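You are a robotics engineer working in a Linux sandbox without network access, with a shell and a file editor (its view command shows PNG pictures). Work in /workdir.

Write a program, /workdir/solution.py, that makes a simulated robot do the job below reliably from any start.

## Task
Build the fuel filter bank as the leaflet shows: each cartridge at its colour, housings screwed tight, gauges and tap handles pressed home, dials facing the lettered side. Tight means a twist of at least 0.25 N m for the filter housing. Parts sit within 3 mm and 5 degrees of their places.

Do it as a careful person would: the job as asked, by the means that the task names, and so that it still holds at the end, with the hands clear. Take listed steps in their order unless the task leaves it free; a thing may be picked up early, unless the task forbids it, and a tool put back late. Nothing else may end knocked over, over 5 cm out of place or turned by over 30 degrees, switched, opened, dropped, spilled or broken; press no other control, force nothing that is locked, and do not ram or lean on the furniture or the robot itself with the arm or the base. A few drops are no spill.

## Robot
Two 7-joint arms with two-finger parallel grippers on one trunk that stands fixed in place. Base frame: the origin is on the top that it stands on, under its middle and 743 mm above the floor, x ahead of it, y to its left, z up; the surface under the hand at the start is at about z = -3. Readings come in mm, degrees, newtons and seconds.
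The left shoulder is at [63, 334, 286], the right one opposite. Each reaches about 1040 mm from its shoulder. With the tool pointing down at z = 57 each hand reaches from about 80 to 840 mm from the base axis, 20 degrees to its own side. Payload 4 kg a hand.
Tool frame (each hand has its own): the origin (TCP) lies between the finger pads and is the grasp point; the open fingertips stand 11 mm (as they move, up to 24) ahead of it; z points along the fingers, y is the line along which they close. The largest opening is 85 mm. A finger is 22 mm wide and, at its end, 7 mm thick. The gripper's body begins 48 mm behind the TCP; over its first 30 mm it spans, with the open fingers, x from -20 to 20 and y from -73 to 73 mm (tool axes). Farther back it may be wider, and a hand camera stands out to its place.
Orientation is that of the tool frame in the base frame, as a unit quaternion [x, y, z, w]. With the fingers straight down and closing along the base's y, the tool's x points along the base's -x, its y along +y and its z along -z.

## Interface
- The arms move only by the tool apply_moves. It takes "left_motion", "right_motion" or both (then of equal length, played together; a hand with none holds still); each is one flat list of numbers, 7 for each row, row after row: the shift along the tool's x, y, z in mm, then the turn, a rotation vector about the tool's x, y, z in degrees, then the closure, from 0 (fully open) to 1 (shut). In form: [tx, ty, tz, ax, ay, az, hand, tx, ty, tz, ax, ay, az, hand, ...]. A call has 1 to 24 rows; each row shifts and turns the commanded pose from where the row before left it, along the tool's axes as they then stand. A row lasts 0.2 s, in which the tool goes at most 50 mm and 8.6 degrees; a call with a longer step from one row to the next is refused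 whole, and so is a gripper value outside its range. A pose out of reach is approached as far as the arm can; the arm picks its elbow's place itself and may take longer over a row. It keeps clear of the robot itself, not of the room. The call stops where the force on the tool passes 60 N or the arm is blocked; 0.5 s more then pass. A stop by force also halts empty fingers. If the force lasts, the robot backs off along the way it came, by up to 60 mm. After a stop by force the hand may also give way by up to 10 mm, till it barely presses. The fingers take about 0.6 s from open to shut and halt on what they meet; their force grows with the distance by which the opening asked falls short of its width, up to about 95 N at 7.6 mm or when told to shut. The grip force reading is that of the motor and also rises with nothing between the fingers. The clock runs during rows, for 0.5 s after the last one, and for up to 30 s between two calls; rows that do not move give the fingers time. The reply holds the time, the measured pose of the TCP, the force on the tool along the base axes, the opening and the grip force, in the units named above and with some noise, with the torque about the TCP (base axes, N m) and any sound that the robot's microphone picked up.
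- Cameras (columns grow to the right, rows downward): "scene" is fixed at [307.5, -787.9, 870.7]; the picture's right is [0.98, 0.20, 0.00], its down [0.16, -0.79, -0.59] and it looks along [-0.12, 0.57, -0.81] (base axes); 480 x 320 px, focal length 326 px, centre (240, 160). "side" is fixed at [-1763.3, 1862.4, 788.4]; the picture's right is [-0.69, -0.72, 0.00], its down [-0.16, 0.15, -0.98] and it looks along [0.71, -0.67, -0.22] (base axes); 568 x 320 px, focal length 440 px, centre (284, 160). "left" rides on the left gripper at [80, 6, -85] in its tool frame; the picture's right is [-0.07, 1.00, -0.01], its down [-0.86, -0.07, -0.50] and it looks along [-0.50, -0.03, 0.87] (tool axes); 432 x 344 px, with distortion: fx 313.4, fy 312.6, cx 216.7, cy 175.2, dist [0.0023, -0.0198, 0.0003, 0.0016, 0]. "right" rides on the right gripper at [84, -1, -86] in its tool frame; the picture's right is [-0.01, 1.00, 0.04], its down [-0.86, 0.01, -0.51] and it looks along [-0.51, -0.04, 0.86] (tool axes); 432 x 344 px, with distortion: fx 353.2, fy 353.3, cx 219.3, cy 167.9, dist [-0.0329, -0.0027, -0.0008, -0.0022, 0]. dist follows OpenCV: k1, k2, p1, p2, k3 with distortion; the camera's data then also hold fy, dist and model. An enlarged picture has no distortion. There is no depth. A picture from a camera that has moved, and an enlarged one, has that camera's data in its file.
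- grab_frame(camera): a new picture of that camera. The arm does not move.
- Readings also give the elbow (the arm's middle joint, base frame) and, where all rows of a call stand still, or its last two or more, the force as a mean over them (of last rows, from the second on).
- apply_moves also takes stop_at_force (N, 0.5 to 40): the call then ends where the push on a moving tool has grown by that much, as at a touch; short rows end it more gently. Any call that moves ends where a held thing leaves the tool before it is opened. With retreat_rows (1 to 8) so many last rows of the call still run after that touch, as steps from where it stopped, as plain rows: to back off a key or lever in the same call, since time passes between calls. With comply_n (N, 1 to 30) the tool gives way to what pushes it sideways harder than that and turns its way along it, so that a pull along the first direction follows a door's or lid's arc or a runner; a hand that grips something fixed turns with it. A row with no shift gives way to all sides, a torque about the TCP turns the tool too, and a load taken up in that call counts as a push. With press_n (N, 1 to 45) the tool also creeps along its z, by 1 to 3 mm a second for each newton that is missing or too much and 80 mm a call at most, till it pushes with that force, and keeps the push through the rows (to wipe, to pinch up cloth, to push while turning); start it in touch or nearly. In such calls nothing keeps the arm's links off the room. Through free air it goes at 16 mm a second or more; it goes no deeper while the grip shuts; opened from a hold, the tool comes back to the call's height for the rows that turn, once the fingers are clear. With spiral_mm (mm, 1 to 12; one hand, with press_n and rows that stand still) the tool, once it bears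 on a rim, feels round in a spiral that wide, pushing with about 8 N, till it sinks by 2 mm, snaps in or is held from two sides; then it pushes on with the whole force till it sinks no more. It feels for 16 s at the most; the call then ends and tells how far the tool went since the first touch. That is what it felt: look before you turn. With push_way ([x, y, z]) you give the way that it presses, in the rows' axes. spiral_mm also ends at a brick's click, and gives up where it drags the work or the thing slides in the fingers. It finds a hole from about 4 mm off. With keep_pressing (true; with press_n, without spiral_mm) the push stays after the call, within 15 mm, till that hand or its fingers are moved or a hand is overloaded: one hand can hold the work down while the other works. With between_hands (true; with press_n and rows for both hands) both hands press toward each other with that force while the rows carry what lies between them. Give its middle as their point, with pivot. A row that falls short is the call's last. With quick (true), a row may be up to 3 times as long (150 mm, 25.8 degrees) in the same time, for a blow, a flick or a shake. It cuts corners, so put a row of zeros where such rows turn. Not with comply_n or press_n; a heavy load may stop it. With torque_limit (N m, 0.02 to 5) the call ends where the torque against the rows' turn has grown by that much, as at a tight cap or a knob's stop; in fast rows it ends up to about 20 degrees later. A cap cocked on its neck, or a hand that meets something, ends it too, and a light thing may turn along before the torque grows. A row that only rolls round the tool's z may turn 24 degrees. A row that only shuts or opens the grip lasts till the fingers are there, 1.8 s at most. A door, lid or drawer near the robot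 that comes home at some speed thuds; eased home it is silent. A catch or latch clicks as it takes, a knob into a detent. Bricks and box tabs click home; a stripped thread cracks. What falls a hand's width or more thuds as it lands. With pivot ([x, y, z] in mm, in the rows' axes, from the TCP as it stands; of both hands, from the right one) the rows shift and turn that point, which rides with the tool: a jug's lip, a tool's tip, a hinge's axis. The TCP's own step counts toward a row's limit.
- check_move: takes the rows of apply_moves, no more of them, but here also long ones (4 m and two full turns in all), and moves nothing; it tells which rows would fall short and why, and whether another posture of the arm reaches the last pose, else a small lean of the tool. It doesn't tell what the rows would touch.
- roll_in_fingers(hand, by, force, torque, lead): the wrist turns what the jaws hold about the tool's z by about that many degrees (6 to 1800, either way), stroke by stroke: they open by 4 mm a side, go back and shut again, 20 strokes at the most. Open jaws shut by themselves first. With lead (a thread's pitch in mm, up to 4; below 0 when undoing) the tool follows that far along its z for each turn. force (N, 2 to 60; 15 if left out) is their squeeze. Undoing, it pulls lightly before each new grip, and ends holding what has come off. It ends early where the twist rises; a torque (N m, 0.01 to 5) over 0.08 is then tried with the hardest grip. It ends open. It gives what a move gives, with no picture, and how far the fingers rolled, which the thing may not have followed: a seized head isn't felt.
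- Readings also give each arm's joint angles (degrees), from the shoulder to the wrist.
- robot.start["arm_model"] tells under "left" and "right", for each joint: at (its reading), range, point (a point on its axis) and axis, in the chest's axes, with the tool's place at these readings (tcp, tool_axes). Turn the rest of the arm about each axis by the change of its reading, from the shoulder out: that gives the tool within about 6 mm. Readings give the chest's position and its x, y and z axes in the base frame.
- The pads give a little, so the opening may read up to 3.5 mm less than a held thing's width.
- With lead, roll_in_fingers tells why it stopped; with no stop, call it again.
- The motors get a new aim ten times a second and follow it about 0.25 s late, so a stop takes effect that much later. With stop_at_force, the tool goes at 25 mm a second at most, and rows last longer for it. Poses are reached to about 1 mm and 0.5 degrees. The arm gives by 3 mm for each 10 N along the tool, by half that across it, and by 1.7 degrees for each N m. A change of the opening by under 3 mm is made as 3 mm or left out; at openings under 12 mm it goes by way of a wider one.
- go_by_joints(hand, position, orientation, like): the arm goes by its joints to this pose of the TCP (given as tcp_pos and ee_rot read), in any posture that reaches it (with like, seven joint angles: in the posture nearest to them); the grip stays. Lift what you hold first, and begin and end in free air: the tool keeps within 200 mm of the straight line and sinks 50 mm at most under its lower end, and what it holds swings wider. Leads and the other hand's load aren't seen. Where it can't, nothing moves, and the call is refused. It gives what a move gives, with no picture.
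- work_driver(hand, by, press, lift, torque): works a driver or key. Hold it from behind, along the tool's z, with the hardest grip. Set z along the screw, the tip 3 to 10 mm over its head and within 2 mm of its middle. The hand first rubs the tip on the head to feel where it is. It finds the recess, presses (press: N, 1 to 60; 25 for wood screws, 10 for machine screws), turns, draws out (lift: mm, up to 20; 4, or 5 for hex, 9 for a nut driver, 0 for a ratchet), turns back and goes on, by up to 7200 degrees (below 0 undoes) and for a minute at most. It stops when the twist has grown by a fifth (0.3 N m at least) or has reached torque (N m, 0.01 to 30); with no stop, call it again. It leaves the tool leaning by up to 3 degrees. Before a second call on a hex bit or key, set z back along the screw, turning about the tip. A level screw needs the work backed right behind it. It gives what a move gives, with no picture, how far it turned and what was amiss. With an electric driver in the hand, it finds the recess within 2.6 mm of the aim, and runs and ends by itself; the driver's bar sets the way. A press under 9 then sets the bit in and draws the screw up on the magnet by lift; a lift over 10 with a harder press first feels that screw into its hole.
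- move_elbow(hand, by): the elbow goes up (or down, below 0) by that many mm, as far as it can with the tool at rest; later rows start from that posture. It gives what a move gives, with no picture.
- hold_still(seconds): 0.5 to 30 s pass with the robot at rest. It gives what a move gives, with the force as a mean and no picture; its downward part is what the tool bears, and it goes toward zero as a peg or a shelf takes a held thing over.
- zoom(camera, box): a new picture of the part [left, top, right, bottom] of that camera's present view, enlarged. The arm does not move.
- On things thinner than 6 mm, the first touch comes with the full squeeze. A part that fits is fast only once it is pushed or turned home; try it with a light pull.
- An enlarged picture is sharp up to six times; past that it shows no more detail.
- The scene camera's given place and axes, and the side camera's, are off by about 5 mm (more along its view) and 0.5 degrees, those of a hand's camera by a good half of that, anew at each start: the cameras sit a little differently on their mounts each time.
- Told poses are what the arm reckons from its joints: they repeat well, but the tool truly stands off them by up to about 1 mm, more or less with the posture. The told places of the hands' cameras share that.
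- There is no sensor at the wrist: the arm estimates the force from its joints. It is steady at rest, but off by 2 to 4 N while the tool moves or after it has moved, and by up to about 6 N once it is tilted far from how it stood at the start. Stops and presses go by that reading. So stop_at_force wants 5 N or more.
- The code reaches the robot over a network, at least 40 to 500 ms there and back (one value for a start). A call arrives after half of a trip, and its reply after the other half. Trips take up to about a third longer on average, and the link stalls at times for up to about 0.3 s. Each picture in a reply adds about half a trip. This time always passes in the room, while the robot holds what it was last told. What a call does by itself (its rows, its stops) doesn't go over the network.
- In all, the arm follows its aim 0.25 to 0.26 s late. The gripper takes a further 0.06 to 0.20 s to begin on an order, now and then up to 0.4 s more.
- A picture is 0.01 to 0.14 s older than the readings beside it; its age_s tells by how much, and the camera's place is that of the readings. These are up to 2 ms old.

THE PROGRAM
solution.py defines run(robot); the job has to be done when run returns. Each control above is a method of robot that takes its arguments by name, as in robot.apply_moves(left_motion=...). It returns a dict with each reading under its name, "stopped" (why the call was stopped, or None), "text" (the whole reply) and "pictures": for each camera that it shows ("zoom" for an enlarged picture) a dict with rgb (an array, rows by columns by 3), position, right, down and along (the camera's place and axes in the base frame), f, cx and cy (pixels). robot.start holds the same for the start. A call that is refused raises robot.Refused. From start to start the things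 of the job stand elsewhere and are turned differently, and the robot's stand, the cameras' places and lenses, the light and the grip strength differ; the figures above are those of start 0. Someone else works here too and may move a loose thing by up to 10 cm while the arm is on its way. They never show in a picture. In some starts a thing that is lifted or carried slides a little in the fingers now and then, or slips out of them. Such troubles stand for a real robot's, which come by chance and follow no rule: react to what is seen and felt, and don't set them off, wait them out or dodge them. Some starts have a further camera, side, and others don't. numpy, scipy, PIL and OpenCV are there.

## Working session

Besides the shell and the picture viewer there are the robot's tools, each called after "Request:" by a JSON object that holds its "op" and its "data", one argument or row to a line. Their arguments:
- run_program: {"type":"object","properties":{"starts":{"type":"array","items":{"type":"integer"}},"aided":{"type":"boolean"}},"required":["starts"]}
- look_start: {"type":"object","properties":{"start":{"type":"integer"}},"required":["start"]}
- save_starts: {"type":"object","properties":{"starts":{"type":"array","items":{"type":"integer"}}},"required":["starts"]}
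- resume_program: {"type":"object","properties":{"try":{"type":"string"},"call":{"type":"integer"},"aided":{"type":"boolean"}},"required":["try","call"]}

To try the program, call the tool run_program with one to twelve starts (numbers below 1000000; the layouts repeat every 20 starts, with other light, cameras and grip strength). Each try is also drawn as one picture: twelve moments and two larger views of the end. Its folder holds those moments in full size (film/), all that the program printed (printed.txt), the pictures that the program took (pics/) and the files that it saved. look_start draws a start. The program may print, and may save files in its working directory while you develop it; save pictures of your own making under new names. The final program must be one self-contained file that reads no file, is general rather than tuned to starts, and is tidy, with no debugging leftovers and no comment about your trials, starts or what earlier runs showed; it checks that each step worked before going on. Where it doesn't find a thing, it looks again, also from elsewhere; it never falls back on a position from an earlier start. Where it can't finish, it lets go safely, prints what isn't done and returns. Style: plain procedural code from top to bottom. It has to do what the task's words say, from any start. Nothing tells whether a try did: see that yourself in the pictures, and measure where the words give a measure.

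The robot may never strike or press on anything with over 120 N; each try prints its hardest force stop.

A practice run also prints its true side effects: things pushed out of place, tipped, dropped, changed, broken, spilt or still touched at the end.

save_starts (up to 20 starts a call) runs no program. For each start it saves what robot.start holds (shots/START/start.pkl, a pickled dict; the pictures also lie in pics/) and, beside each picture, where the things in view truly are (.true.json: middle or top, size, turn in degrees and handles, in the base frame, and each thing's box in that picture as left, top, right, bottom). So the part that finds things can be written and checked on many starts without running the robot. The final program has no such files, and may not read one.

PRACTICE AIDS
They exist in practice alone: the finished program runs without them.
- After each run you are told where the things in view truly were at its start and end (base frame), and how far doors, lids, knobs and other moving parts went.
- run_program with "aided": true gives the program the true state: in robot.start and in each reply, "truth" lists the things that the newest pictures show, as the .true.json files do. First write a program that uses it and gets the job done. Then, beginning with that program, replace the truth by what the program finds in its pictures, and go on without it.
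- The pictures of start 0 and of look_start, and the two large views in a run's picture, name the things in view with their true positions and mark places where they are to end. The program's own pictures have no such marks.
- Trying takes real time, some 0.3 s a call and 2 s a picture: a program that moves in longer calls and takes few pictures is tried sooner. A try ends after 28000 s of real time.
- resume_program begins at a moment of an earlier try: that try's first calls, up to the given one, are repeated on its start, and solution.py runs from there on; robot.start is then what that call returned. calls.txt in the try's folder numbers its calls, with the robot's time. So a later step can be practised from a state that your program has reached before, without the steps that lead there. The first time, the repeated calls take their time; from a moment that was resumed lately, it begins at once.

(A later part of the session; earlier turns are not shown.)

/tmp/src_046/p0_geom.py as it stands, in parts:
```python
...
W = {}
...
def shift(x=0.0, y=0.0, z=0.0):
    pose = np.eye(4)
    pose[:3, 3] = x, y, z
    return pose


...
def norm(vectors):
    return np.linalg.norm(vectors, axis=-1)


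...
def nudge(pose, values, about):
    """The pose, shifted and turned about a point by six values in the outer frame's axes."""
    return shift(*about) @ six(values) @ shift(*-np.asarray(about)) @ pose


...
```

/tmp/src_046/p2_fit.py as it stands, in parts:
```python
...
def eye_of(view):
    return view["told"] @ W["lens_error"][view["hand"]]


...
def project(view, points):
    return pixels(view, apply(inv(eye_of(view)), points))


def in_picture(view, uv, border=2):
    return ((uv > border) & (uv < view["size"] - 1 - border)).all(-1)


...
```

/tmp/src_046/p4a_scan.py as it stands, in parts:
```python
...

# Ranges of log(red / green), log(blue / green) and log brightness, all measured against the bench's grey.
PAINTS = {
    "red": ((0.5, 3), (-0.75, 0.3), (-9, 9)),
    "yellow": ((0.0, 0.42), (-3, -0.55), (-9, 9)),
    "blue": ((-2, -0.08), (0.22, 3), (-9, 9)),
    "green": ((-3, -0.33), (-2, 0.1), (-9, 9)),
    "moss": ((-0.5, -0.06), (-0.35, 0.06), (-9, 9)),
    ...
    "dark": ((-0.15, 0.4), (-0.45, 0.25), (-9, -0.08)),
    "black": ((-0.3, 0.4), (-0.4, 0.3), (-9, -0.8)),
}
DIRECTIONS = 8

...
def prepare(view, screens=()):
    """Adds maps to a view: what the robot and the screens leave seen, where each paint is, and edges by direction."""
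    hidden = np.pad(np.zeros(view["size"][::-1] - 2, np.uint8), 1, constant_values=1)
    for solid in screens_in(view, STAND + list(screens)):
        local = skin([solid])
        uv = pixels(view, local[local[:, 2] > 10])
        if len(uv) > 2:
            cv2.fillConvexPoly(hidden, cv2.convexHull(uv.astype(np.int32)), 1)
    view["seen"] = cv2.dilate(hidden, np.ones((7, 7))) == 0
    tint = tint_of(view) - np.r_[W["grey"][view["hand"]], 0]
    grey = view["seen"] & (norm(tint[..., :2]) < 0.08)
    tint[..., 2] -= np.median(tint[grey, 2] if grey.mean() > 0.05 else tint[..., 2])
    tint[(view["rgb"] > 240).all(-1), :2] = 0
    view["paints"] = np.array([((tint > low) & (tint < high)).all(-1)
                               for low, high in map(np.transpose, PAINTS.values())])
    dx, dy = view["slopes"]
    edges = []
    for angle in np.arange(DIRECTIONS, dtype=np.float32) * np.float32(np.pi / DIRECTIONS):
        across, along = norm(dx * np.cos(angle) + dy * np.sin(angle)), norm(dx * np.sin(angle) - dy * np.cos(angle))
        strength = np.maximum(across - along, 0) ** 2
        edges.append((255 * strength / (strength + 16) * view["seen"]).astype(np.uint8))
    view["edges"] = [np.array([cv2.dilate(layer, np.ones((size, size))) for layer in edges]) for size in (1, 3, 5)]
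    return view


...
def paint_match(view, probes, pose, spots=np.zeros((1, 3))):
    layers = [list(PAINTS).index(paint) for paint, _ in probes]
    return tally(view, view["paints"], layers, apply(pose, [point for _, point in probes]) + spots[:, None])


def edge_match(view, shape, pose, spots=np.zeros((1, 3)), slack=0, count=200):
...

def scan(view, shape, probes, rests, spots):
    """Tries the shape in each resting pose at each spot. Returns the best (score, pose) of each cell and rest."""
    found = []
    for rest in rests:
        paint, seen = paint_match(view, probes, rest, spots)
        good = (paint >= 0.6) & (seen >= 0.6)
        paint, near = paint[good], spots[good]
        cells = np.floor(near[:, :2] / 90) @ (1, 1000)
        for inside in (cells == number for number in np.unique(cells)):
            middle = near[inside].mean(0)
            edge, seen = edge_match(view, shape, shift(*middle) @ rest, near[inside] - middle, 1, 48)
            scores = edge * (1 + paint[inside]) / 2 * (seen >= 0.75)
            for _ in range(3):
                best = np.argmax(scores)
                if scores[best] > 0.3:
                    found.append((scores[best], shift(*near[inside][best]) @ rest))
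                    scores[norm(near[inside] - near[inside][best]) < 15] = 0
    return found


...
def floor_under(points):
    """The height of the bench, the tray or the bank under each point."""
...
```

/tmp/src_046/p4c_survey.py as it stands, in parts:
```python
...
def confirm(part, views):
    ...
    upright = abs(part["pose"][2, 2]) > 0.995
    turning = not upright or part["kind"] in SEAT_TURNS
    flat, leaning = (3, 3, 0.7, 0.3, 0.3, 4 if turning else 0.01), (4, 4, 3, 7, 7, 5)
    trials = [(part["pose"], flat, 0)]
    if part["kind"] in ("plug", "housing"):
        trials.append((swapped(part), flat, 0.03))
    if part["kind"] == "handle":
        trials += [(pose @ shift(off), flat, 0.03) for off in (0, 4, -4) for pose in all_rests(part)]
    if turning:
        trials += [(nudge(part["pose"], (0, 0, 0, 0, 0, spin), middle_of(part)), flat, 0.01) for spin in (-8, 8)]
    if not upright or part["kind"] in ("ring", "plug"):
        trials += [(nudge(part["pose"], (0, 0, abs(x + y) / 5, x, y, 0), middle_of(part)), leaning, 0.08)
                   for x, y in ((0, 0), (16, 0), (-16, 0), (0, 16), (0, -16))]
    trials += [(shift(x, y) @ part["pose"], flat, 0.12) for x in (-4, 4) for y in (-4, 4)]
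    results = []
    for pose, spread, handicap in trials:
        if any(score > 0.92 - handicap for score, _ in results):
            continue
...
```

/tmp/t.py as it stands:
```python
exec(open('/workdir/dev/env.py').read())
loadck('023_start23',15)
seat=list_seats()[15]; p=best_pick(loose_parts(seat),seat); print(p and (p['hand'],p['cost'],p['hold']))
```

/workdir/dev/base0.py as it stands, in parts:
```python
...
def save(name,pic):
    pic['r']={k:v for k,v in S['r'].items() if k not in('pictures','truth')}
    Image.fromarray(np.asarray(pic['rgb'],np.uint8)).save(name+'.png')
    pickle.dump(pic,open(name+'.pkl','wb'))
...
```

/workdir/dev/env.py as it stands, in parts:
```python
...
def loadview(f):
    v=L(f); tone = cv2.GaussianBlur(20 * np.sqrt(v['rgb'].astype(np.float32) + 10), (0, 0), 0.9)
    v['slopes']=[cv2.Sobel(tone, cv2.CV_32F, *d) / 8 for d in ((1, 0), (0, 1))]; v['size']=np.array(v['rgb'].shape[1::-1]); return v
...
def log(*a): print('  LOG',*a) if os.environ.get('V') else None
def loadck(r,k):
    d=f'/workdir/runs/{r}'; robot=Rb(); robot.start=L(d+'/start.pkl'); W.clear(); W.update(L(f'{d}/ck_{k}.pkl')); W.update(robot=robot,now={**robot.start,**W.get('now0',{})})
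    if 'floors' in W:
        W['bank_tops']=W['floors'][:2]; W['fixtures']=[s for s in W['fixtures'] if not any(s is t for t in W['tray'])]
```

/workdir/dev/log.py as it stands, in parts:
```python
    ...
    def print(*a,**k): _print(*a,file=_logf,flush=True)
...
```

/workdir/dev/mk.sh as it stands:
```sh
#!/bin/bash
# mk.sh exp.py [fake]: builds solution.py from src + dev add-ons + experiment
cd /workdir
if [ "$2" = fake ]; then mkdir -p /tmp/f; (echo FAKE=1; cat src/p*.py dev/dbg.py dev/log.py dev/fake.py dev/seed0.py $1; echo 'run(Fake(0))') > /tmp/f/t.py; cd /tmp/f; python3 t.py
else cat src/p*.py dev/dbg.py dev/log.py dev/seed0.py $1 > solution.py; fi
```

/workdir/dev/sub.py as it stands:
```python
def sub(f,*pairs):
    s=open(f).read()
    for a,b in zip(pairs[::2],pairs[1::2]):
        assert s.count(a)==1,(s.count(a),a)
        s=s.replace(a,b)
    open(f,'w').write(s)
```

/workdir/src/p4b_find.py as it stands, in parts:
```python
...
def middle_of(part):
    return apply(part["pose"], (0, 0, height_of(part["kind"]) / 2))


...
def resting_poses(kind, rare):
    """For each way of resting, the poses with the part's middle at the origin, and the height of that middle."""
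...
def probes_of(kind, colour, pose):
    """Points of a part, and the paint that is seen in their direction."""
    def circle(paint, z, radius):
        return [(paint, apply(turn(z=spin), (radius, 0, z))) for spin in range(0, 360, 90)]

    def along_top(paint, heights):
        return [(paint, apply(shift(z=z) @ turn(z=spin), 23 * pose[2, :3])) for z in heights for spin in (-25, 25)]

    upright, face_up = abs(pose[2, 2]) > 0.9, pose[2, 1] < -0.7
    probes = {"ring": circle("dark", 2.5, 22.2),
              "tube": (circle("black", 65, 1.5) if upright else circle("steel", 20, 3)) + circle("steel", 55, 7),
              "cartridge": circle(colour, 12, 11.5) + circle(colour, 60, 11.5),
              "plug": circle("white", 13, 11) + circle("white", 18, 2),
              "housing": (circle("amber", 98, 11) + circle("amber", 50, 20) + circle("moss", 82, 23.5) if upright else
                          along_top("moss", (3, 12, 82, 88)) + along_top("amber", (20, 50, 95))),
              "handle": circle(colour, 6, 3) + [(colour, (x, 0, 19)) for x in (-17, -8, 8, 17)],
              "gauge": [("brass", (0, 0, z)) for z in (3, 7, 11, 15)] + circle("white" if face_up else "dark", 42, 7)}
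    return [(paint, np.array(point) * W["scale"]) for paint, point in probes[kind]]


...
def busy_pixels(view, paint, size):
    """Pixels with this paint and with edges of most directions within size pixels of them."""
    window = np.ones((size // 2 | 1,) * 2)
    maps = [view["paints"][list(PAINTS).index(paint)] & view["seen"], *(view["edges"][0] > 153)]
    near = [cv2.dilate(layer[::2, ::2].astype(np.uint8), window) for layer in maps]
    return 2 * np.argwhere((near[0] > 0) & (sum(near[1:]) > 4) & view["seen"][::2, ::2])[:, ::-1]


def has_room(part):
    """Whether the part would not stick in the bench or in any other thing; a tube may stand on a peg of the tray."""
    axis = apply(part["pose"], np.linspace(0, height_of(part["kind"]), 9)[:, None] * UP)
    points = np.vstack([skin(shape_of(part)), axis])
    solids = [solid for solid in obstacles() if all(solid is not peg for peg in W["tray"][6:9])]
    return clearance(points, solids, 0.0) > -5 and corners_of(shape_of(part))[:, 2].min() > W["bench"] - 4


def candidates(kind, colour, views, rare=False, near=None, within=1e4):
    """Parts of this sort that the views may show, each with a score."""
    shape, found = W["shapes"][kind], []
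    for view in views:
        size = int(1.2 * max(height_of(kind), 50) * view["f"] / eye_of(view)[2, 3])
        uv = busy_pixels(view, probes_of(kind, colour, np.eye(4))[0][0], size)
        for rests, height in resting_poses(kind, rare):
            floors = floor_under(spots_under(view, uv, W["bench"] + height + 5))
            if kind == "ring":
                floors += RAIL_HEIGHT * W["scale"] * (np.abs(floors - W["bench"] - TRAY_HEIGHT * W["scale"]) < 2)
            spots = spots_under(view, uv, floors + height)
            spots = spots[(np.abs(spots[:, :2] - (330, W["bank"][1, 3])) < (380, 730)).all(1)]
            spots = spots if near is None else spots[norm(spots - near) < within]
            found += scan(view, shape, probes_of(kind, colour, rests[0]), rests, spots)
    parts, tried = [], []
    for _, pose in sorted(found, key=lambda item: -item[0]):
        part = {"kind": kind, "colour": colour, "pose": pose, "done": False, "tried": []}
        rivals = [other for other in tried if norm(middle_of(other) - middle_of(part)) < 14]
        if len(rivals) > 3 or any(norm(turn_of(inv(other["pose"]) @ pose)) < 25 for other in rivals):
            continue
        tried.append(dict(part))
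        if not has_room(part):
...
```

View /tmp/a.png

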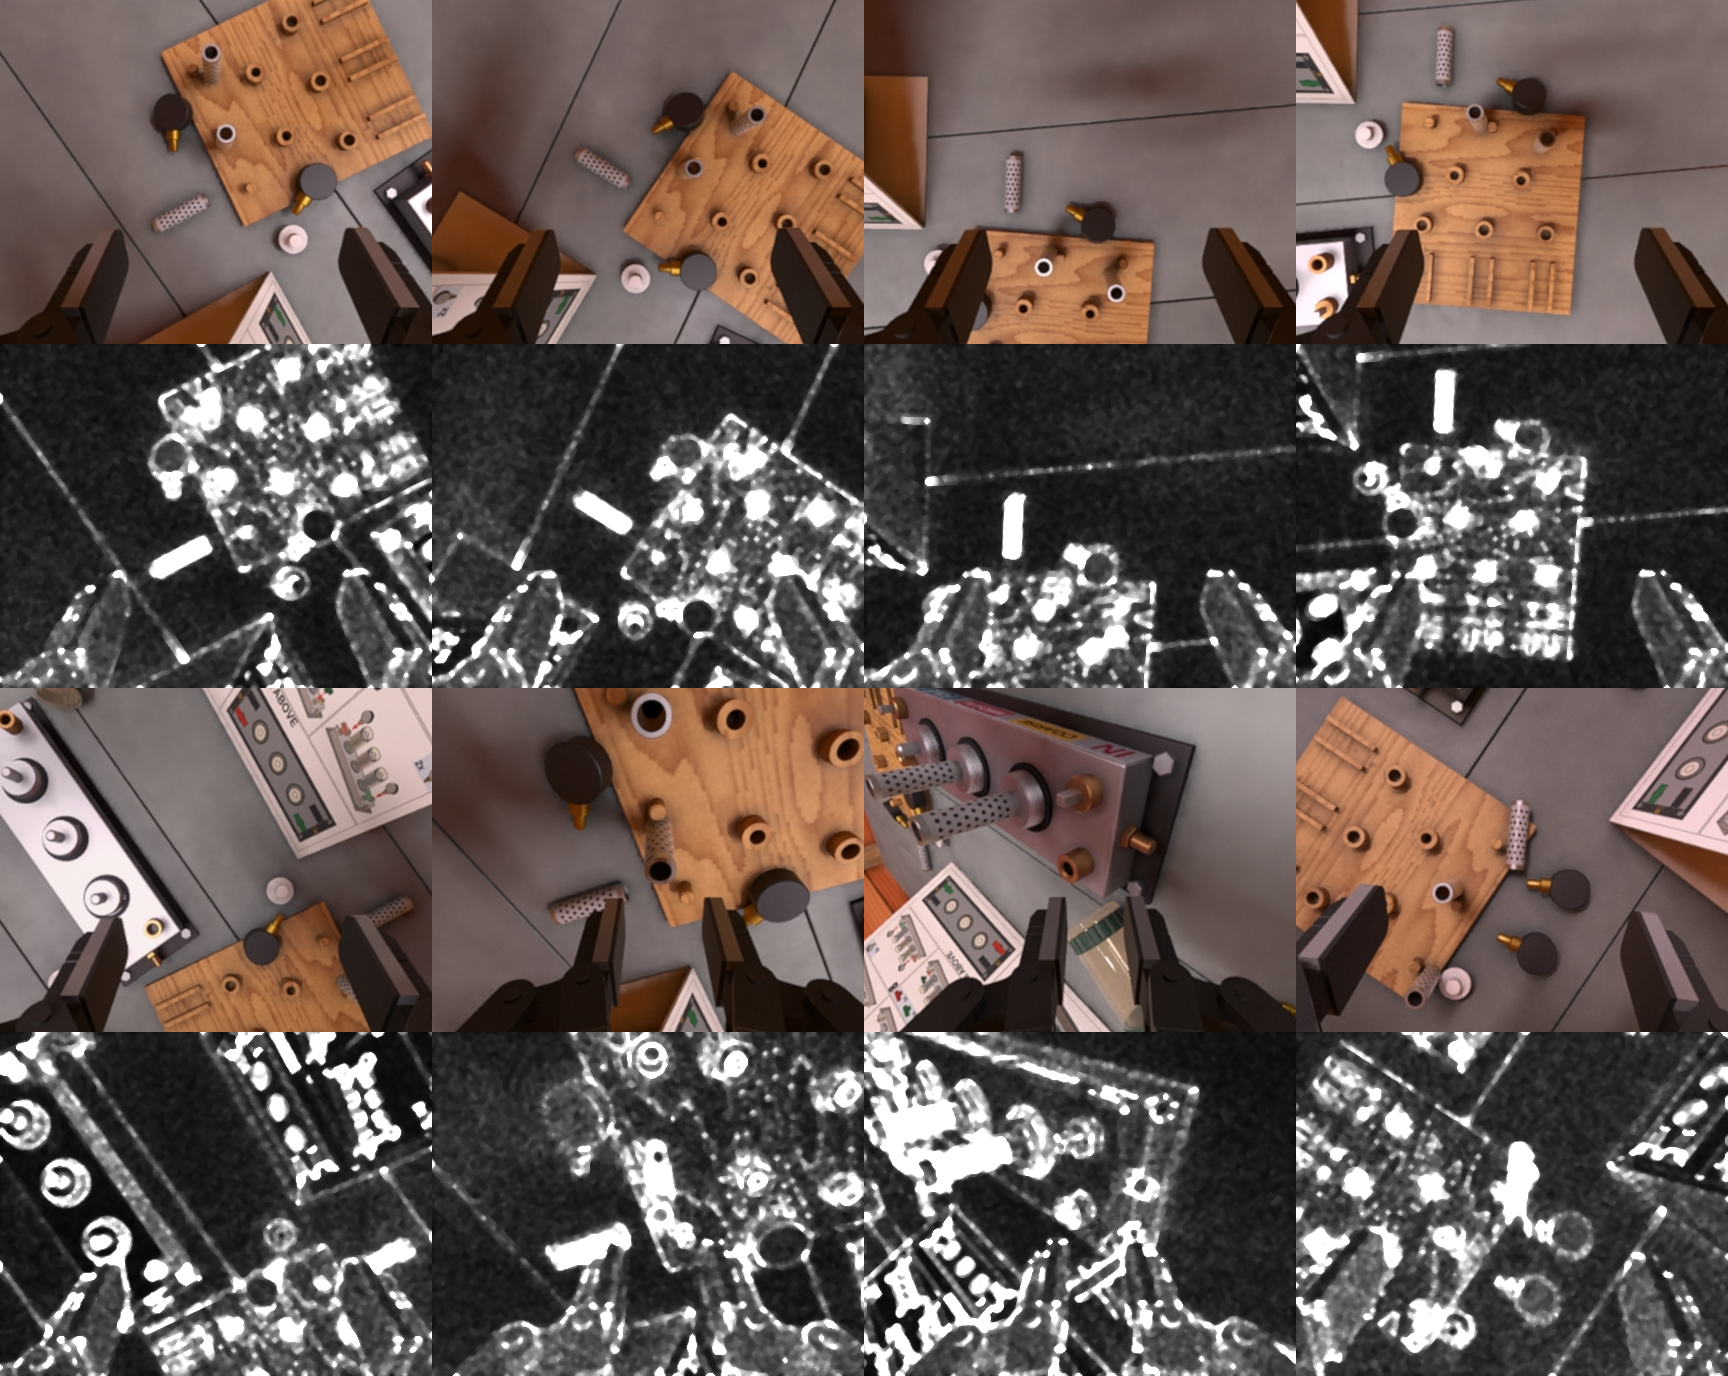

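```bash
cd /workdir && python3 - <<'E'
exec(open('dev/sub.py').read())
sub('src/p4a_scan.py',
'''# Ranges of log(red / green), log(blue / green) and log brightness, all measured against the bench's grey.
''','''# Ranges of log(red / green), log(blue / green) and log brightness, all measured against the bench's grey.
# The last one is the wall of a tube, which is also told by its rows of holes.
''',
'''    "black": ((-0.3, 0.4), (-0.4, 0.3), (-9, -0.8)),
''','''    "black": ((-0.3, 0.4), (-0.4, 0.3), (-9, -0.8)),
    "holes": ((-0.15, 0.4), (-0.45, 0.25), (-9, 9)),
''',
'''                               for low, high in map(np.transpose, PAINTS.values())])
''','''                               for low, high in map(np.transpose, PAINTS.values())])
    specks = cv2.cornerMinEigenVal(np.log(view["rgb"][..., 1].astype(np.float32) + 20), 5)
    view["paints"][-1] &= cv2.medianBlur(specks, 5) > 0.08 ** 2
''')
sub('src/p4b_find.py',
'''              "tube": (circle("black", 65, 1.5) if upright else circle("steel", 20, 3)) + circle("steel", 55, 7),
''','''              "tube": (circle("black", 65, 1.5) + circle("steel", 55, 7) if upright else
                       [("holes", (0, 0, z)) for z in range(12, 55, 6)]),
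''',
'''        uv = busy_pixels(view, probes_of(kind, colour, np.eye(4))[0][0], size)
        for rests, height in resting_poses(kind, rare):
''','''        for rests, height in resting_poses(kind, rare):
            probes = probes_of(kind, colour, rests[0])
            uv = busy_pixels(view, probes[0][0], size)
''',
'''scan(view, shape, probes_of(kind, colour, rests[0]), rests, spots)''','''scan(view, shape, probes, rests, spots)''',
'''along_top("moss", (3, 12, 82, 88)) + along_top("amber", (20, 50, 95))),''','''along_top("amber", (20, 50, 95)) + along_top("moss", (3, 12, 82, 88))),''')
E
cat > /tmp/t1.py <<'E'
exec(open('/workdir/dev/env.py').read())
for r,k,P,sets in (('046_start112',3,(492,-317),[(273,276),(327,330,333,336,339,342,345,349,352,355,358,361,366,369,372,376,379,382,385,388,391,394,397)]),('046_start124',3,None,[(281,284)]),('046_start126',5,(329,-74),[(380,383)])):
  for ns in sets:
    loadck(r,k)
    V=[prepare(loadview(f'/workdir/runs/{r}/views/{n:04d}.pkl'),W['leaflet']) for n in ns]
    if P: W['parts']=[p for p in W['parts'] if norm(middle_of(p)[:2]-P)>10]
    t=time.time(); c=sorted(candidates('tube',None,V,True),key=lambda p:-p['score'])
    print(r,len(ns),round(time.time()-t),[(np.round(middle_of(p)).astype(int).tolist(),round(p['score'],2)) for p in c[:7]])
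E
python3 /tmp/t1.py
```

```text
046_start112 2 2 [([559, -333, 8], 0.62), ([340, -248, 33], 0.36), ([540, -332, 8], 0.36), ([574, -334, 8], 0.31), ([329, -242, 8], 0.28), ([526, -414, 33], 0.26), ([380, -239, 33], 0.25)]
046_start112 23 8 [([558, -333, 8], 0.58), ([573, -334, 8], 0.4), ([519, 449, 33], 0.38), ([540, -335, 8], 0.35), ([312, 79, 66], 0.27), ([317, 59, 67], 0.26), ([336, -205, 67], 0.25)]
046_start124 2 3 [([422, -242, 0], 0.41), ([429, -257, 26], 0.39), ([282, -154, 26], 0.34), ([417, -243, 9], 0.32), ([434, -383, 26], 0.26), ([324, -152, 25], 0.23), ([410, -212, 9], 0.23)]
046_start126 2 2 [([308, -49, 39], 0.94), ([325, 119, 30], 0.37), ([293, 117, 30], 0.21), ([270, 119, 30], 0.18), ([324, 102, 30], 0.17), ([305, 132, 4], 0.13), ([244, 105, 30], 0.13)]
```

```bash
cd /workdir; grep -n -E "DROP tube|candidate \('tube|confirm tube|Setback with a tube" runs/046_start124/log.txt | tail -12| cut -c1-150; cat > /tmp/t3.py <<'E'
exec(open('/workdir/dev/env.py').read())
loadck('046_start124',5)
r='046_start124'
V=[prepare(loadview(f'/workdir/runs/{r}/views/{n:04d}.pkl'),W['leaflet']) for n in (281,284)]
p=[p for p in W['parts'] if p['kind']=='tube' and not p['done']][0]
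print(p['pose'].round(2), W['tray'][0]['pose'][:3,3], floor_under(middle_of(p)), W['bench'])
for v in V: print(edge_match(v,W['shapes']['tube'],p['pose']),paint_match(v,probes_of('tube',None,p['pose']),p['pose']))
W['parts']=[q for q in W['parts'] if q is not p]
print(has_room(p))
c=sorted(candidates('tube',None,V,True),key=lambda p:-p['score'])
print([(np.round(middle_of(p)).astype(int).tolist(),round(p['score'],2)) for p in c[:7]])
E
python3 /tmp/t3.py
```

```text
83:  LOG confirm tube [ 406. -232.   35.] [0.88] [ 0.5 -0.7 -0.3] [-0. -0. -0.]
88:  LOG candidate ('tube', None) [ 407. -391.   35.] 0.58
91:  LOG confirm tube [ 407. -391.   35.] [0.93] [-0.1 -0.8 -0.2] [ 0. -0.  0.]
100:  LOG candidate ('tube', None) [ 383. -304.   35.] 0.49
103:  LOG confirm tube [ 383. -304.   35.] [0.94] [-0.5 -0.3 -0.2] [ 0. -0. -0.]
283:  LOG confirm tube [ 407. -232.   34.] [0.92] [ 0.3  0.6 -0.4] [-0.  0. -0.]
296:Look: DROP tube [ 416. -258.  100.]
300:Setback with a tube: dropped.
316:  LOG candidate ('tube', None) [ 411. -226.    9.] 0.73
321:  LOG confirm tube [ 382. -305.   34.] [0.85] [-0.3  1.  -0.1] [-0.  0. -0.]
354:  LOG confirm tube [ 407. -392.   35.] [0.87] [ 0.1  0.8 -0. ] [-0.  0.  0.]
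387:  LOG confirm tube [ 411. -226.    9.] [0.81, 0.54, 0.8, 0.79, 0.51, 0.77, 0.61, 0.74] [0.4 0.4 0.2] [ 0.  0. -0.]
[[   0.9     0.      0.43  396.79]
 [   0.43   -0.     -0.9  -195.01]
 [   0.      1.     -0.      9.42]
 [   0.      0.      0.      1.  ]] [ 296.07 -310.54   -4.04] 0.5576798385277337 -8.609913701998789
(array([0.78]), array([1.])) (array([1.]), array([1.]))
(array([0.77]), array([1.])) (array([1.]), array([1.]))
True
[([407, -392, 35], 0.76), ([414, -231, 9], 0.7), ([409, -221, 9], 0.58), ([423, -241, 0], 0.4), ([382, -304, 35], 0.39), ([429, -257, 26], 0.39), ([413, -221, 9], 0.39)]
```

```bash
cd /workdir && python3 - <<'E'
exec(open('dev/sub.py').read())
sub('src/p4c_survey.py',
'''    if turning:
        trials += [(nudge(part["pose"], (0, 0, 0, 0, 0, spin)''','''    if part["kind"] == "tube" and not upright:
        trials += [(part["pose"] @ shift(z=off), flat, 0.02) for off in (-6, 6)]
    if turning:
        trials += [(nudge(part["pose"], (0, 0, 0, 0, 0, spin)''')
E
grep -n -E "DROP plug|candidate \('plug|Setback with a plug|CHECKPOINT (9|10|11) " runs/046_start113/log.txt | tail -50| cut -c1-100 | awk 'NR<12 || NR>40'; cat > /tmp/t2.py <<'E'
exec(open('/workdir/dev/env.py').read())
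from PIL import Image
rows=[]
r='046_start113'; loadck(r,9); P=np.array((122,-333,W['bench']+10))
for f in sorted(glob.glob(f'/workdir/runs/{r}/views/*.pkl'))[-230:]:
    n=int(f[-8:-4]); v=loadview(f); uv=project(v,P)
    if v['f']<400 and in_picture(v,uv,15) and norm(eye_of(v)[:3,3]-P)<650:
        im=v['rgb'].copy(); cv2.circle(im,tuple(map(int,uv)),25,(0,255,0)); cv2.putText(im,f"{n} {v['hand']}",(5,15),0,0.5,(255,255,0)); rows.append(im)
print(len(rows)); rows=rows[-12:]
while len(rows)%4: rows.append(rows[0]*0)
Image.fromarray(np.vstack([np.hstack(rows[i:i+4]) for i in range(0,len(rows),4)])).save('/tmp/a.png')
E
python3 /tmp/t2.py
```

```text
861:  LOG candidate ('plug', None) [342.  57.   6.] 0.16
862:  LOG candidate ('plug', None) [ 574. -278.    6.] 0.14
863:  LOG candidate ('plug', None) [306. 136.  41.] 0.14
864:  LOG candidate ('plug', None) [251. -35.  41.] 0.14
865:  LOG candidate ('plug', None) [342.  55.   6.] 0.13
866:  LOG candidate ('plug', None) [343.  53.   6.] 0.13
867:  LOG candidate ('plug', None) [221.  68.  10.] 0.12
928:  LOG candidate ('plug', None) [245.  70.  41.] 0.37
936:  LOG candidate ('plug', None) [245.  60.  41.] 0.31
943:  LOG candidate ('plug', None) [707. 166.   6.] 0.3
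944:  LOG candidate ('plug', None) [247.  62.  41.] 0.3
1027:  LOG candidate ('plug', None) [293. 109.  41.] 0.12
1028:  LOG candidate ('plug', None) [247. 134.  40.] 0.12
1029:  LOG candidate ('plug', None) [ 253. -145.   40.] 0.12
1030:  LOG candidate ('plug', None) [ 253. -142.   40.] 0.12
1031:  LOG candidate ('plug', None) [ 255. -142.   41.] 0.11
1032:  LOG candidate ('plug', None) [296. 107.  40.] 0.11
1033:  LOG candidate ('plug', None) [265.  17.  40.] 0.1
1034:  LOG candidate ('plug', None) [295. 115.  40.] 0.09
1035:  LOG candidate ('plug', None) [252. 133.  40.] 0.08
1036:Setback with a plug: none is to be found.
19
```

View /tmp/a.png

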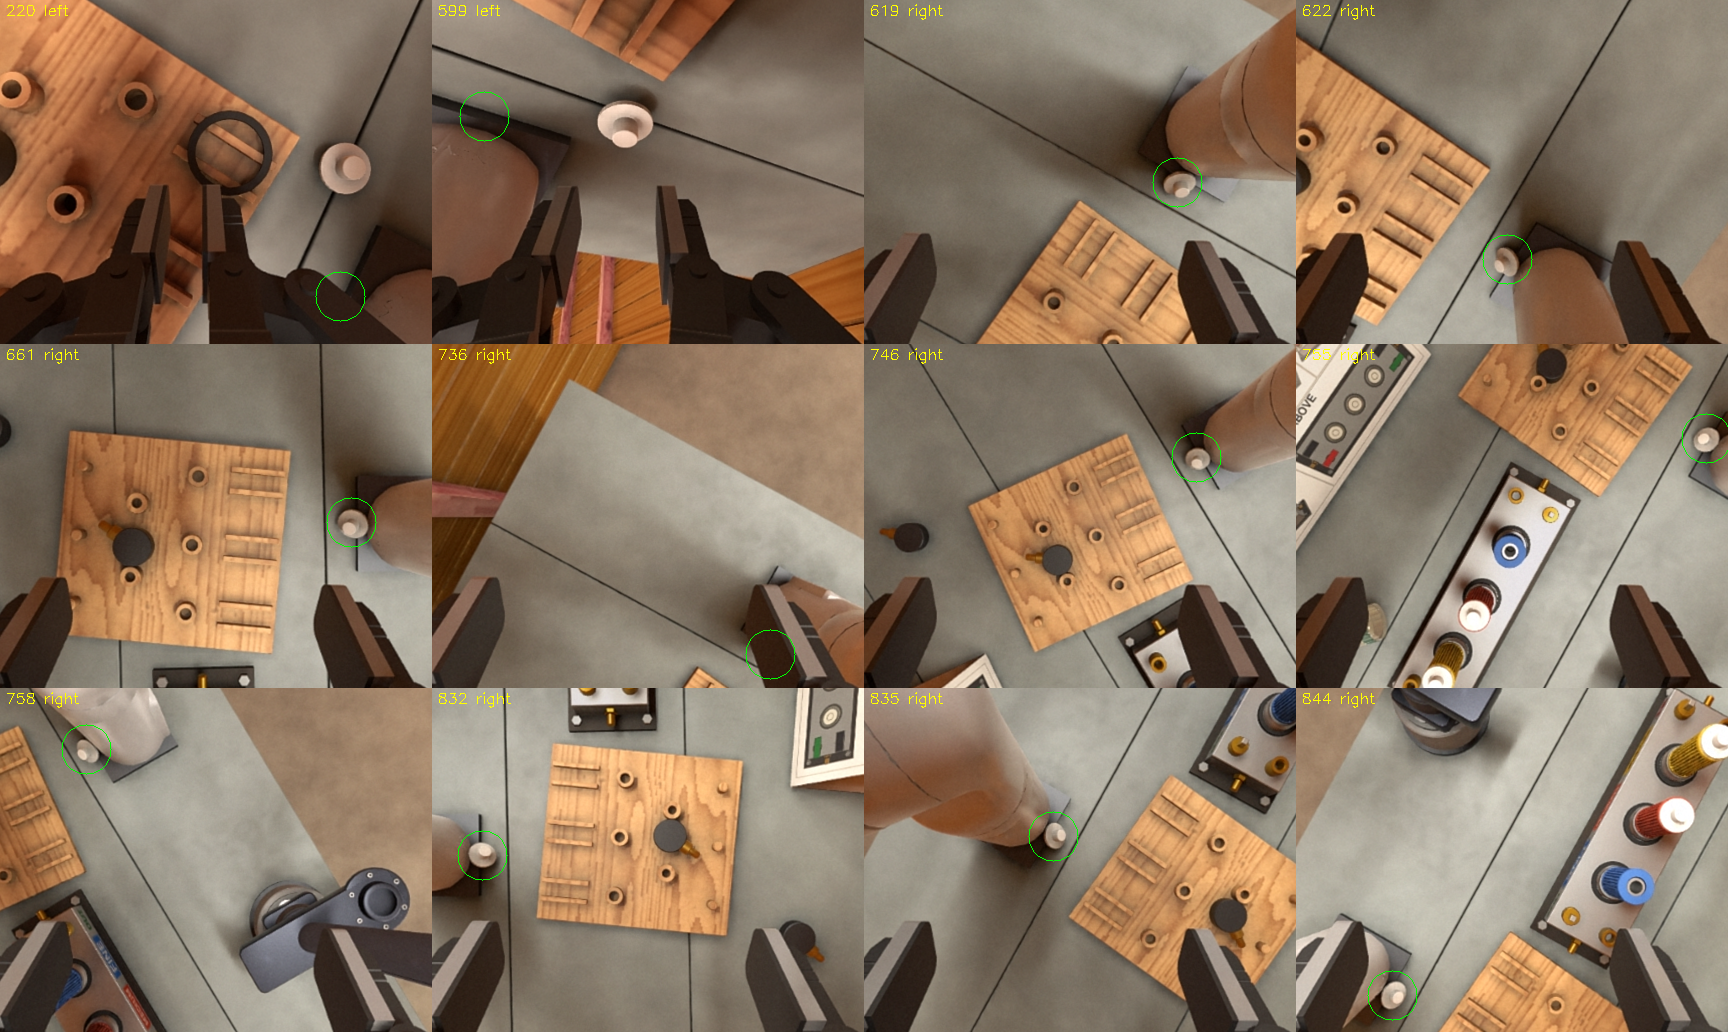

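```bash
cd /workdir; bash dev/mk.sh dev/e11.py && python3 -c "compile(open('solution.py').read(),'s','exec')" && df -h /workdir | tail -1 && du -sh runs
```

```text
/dev/vda        252G   11G   71G  14% /
9.2G	runs
```

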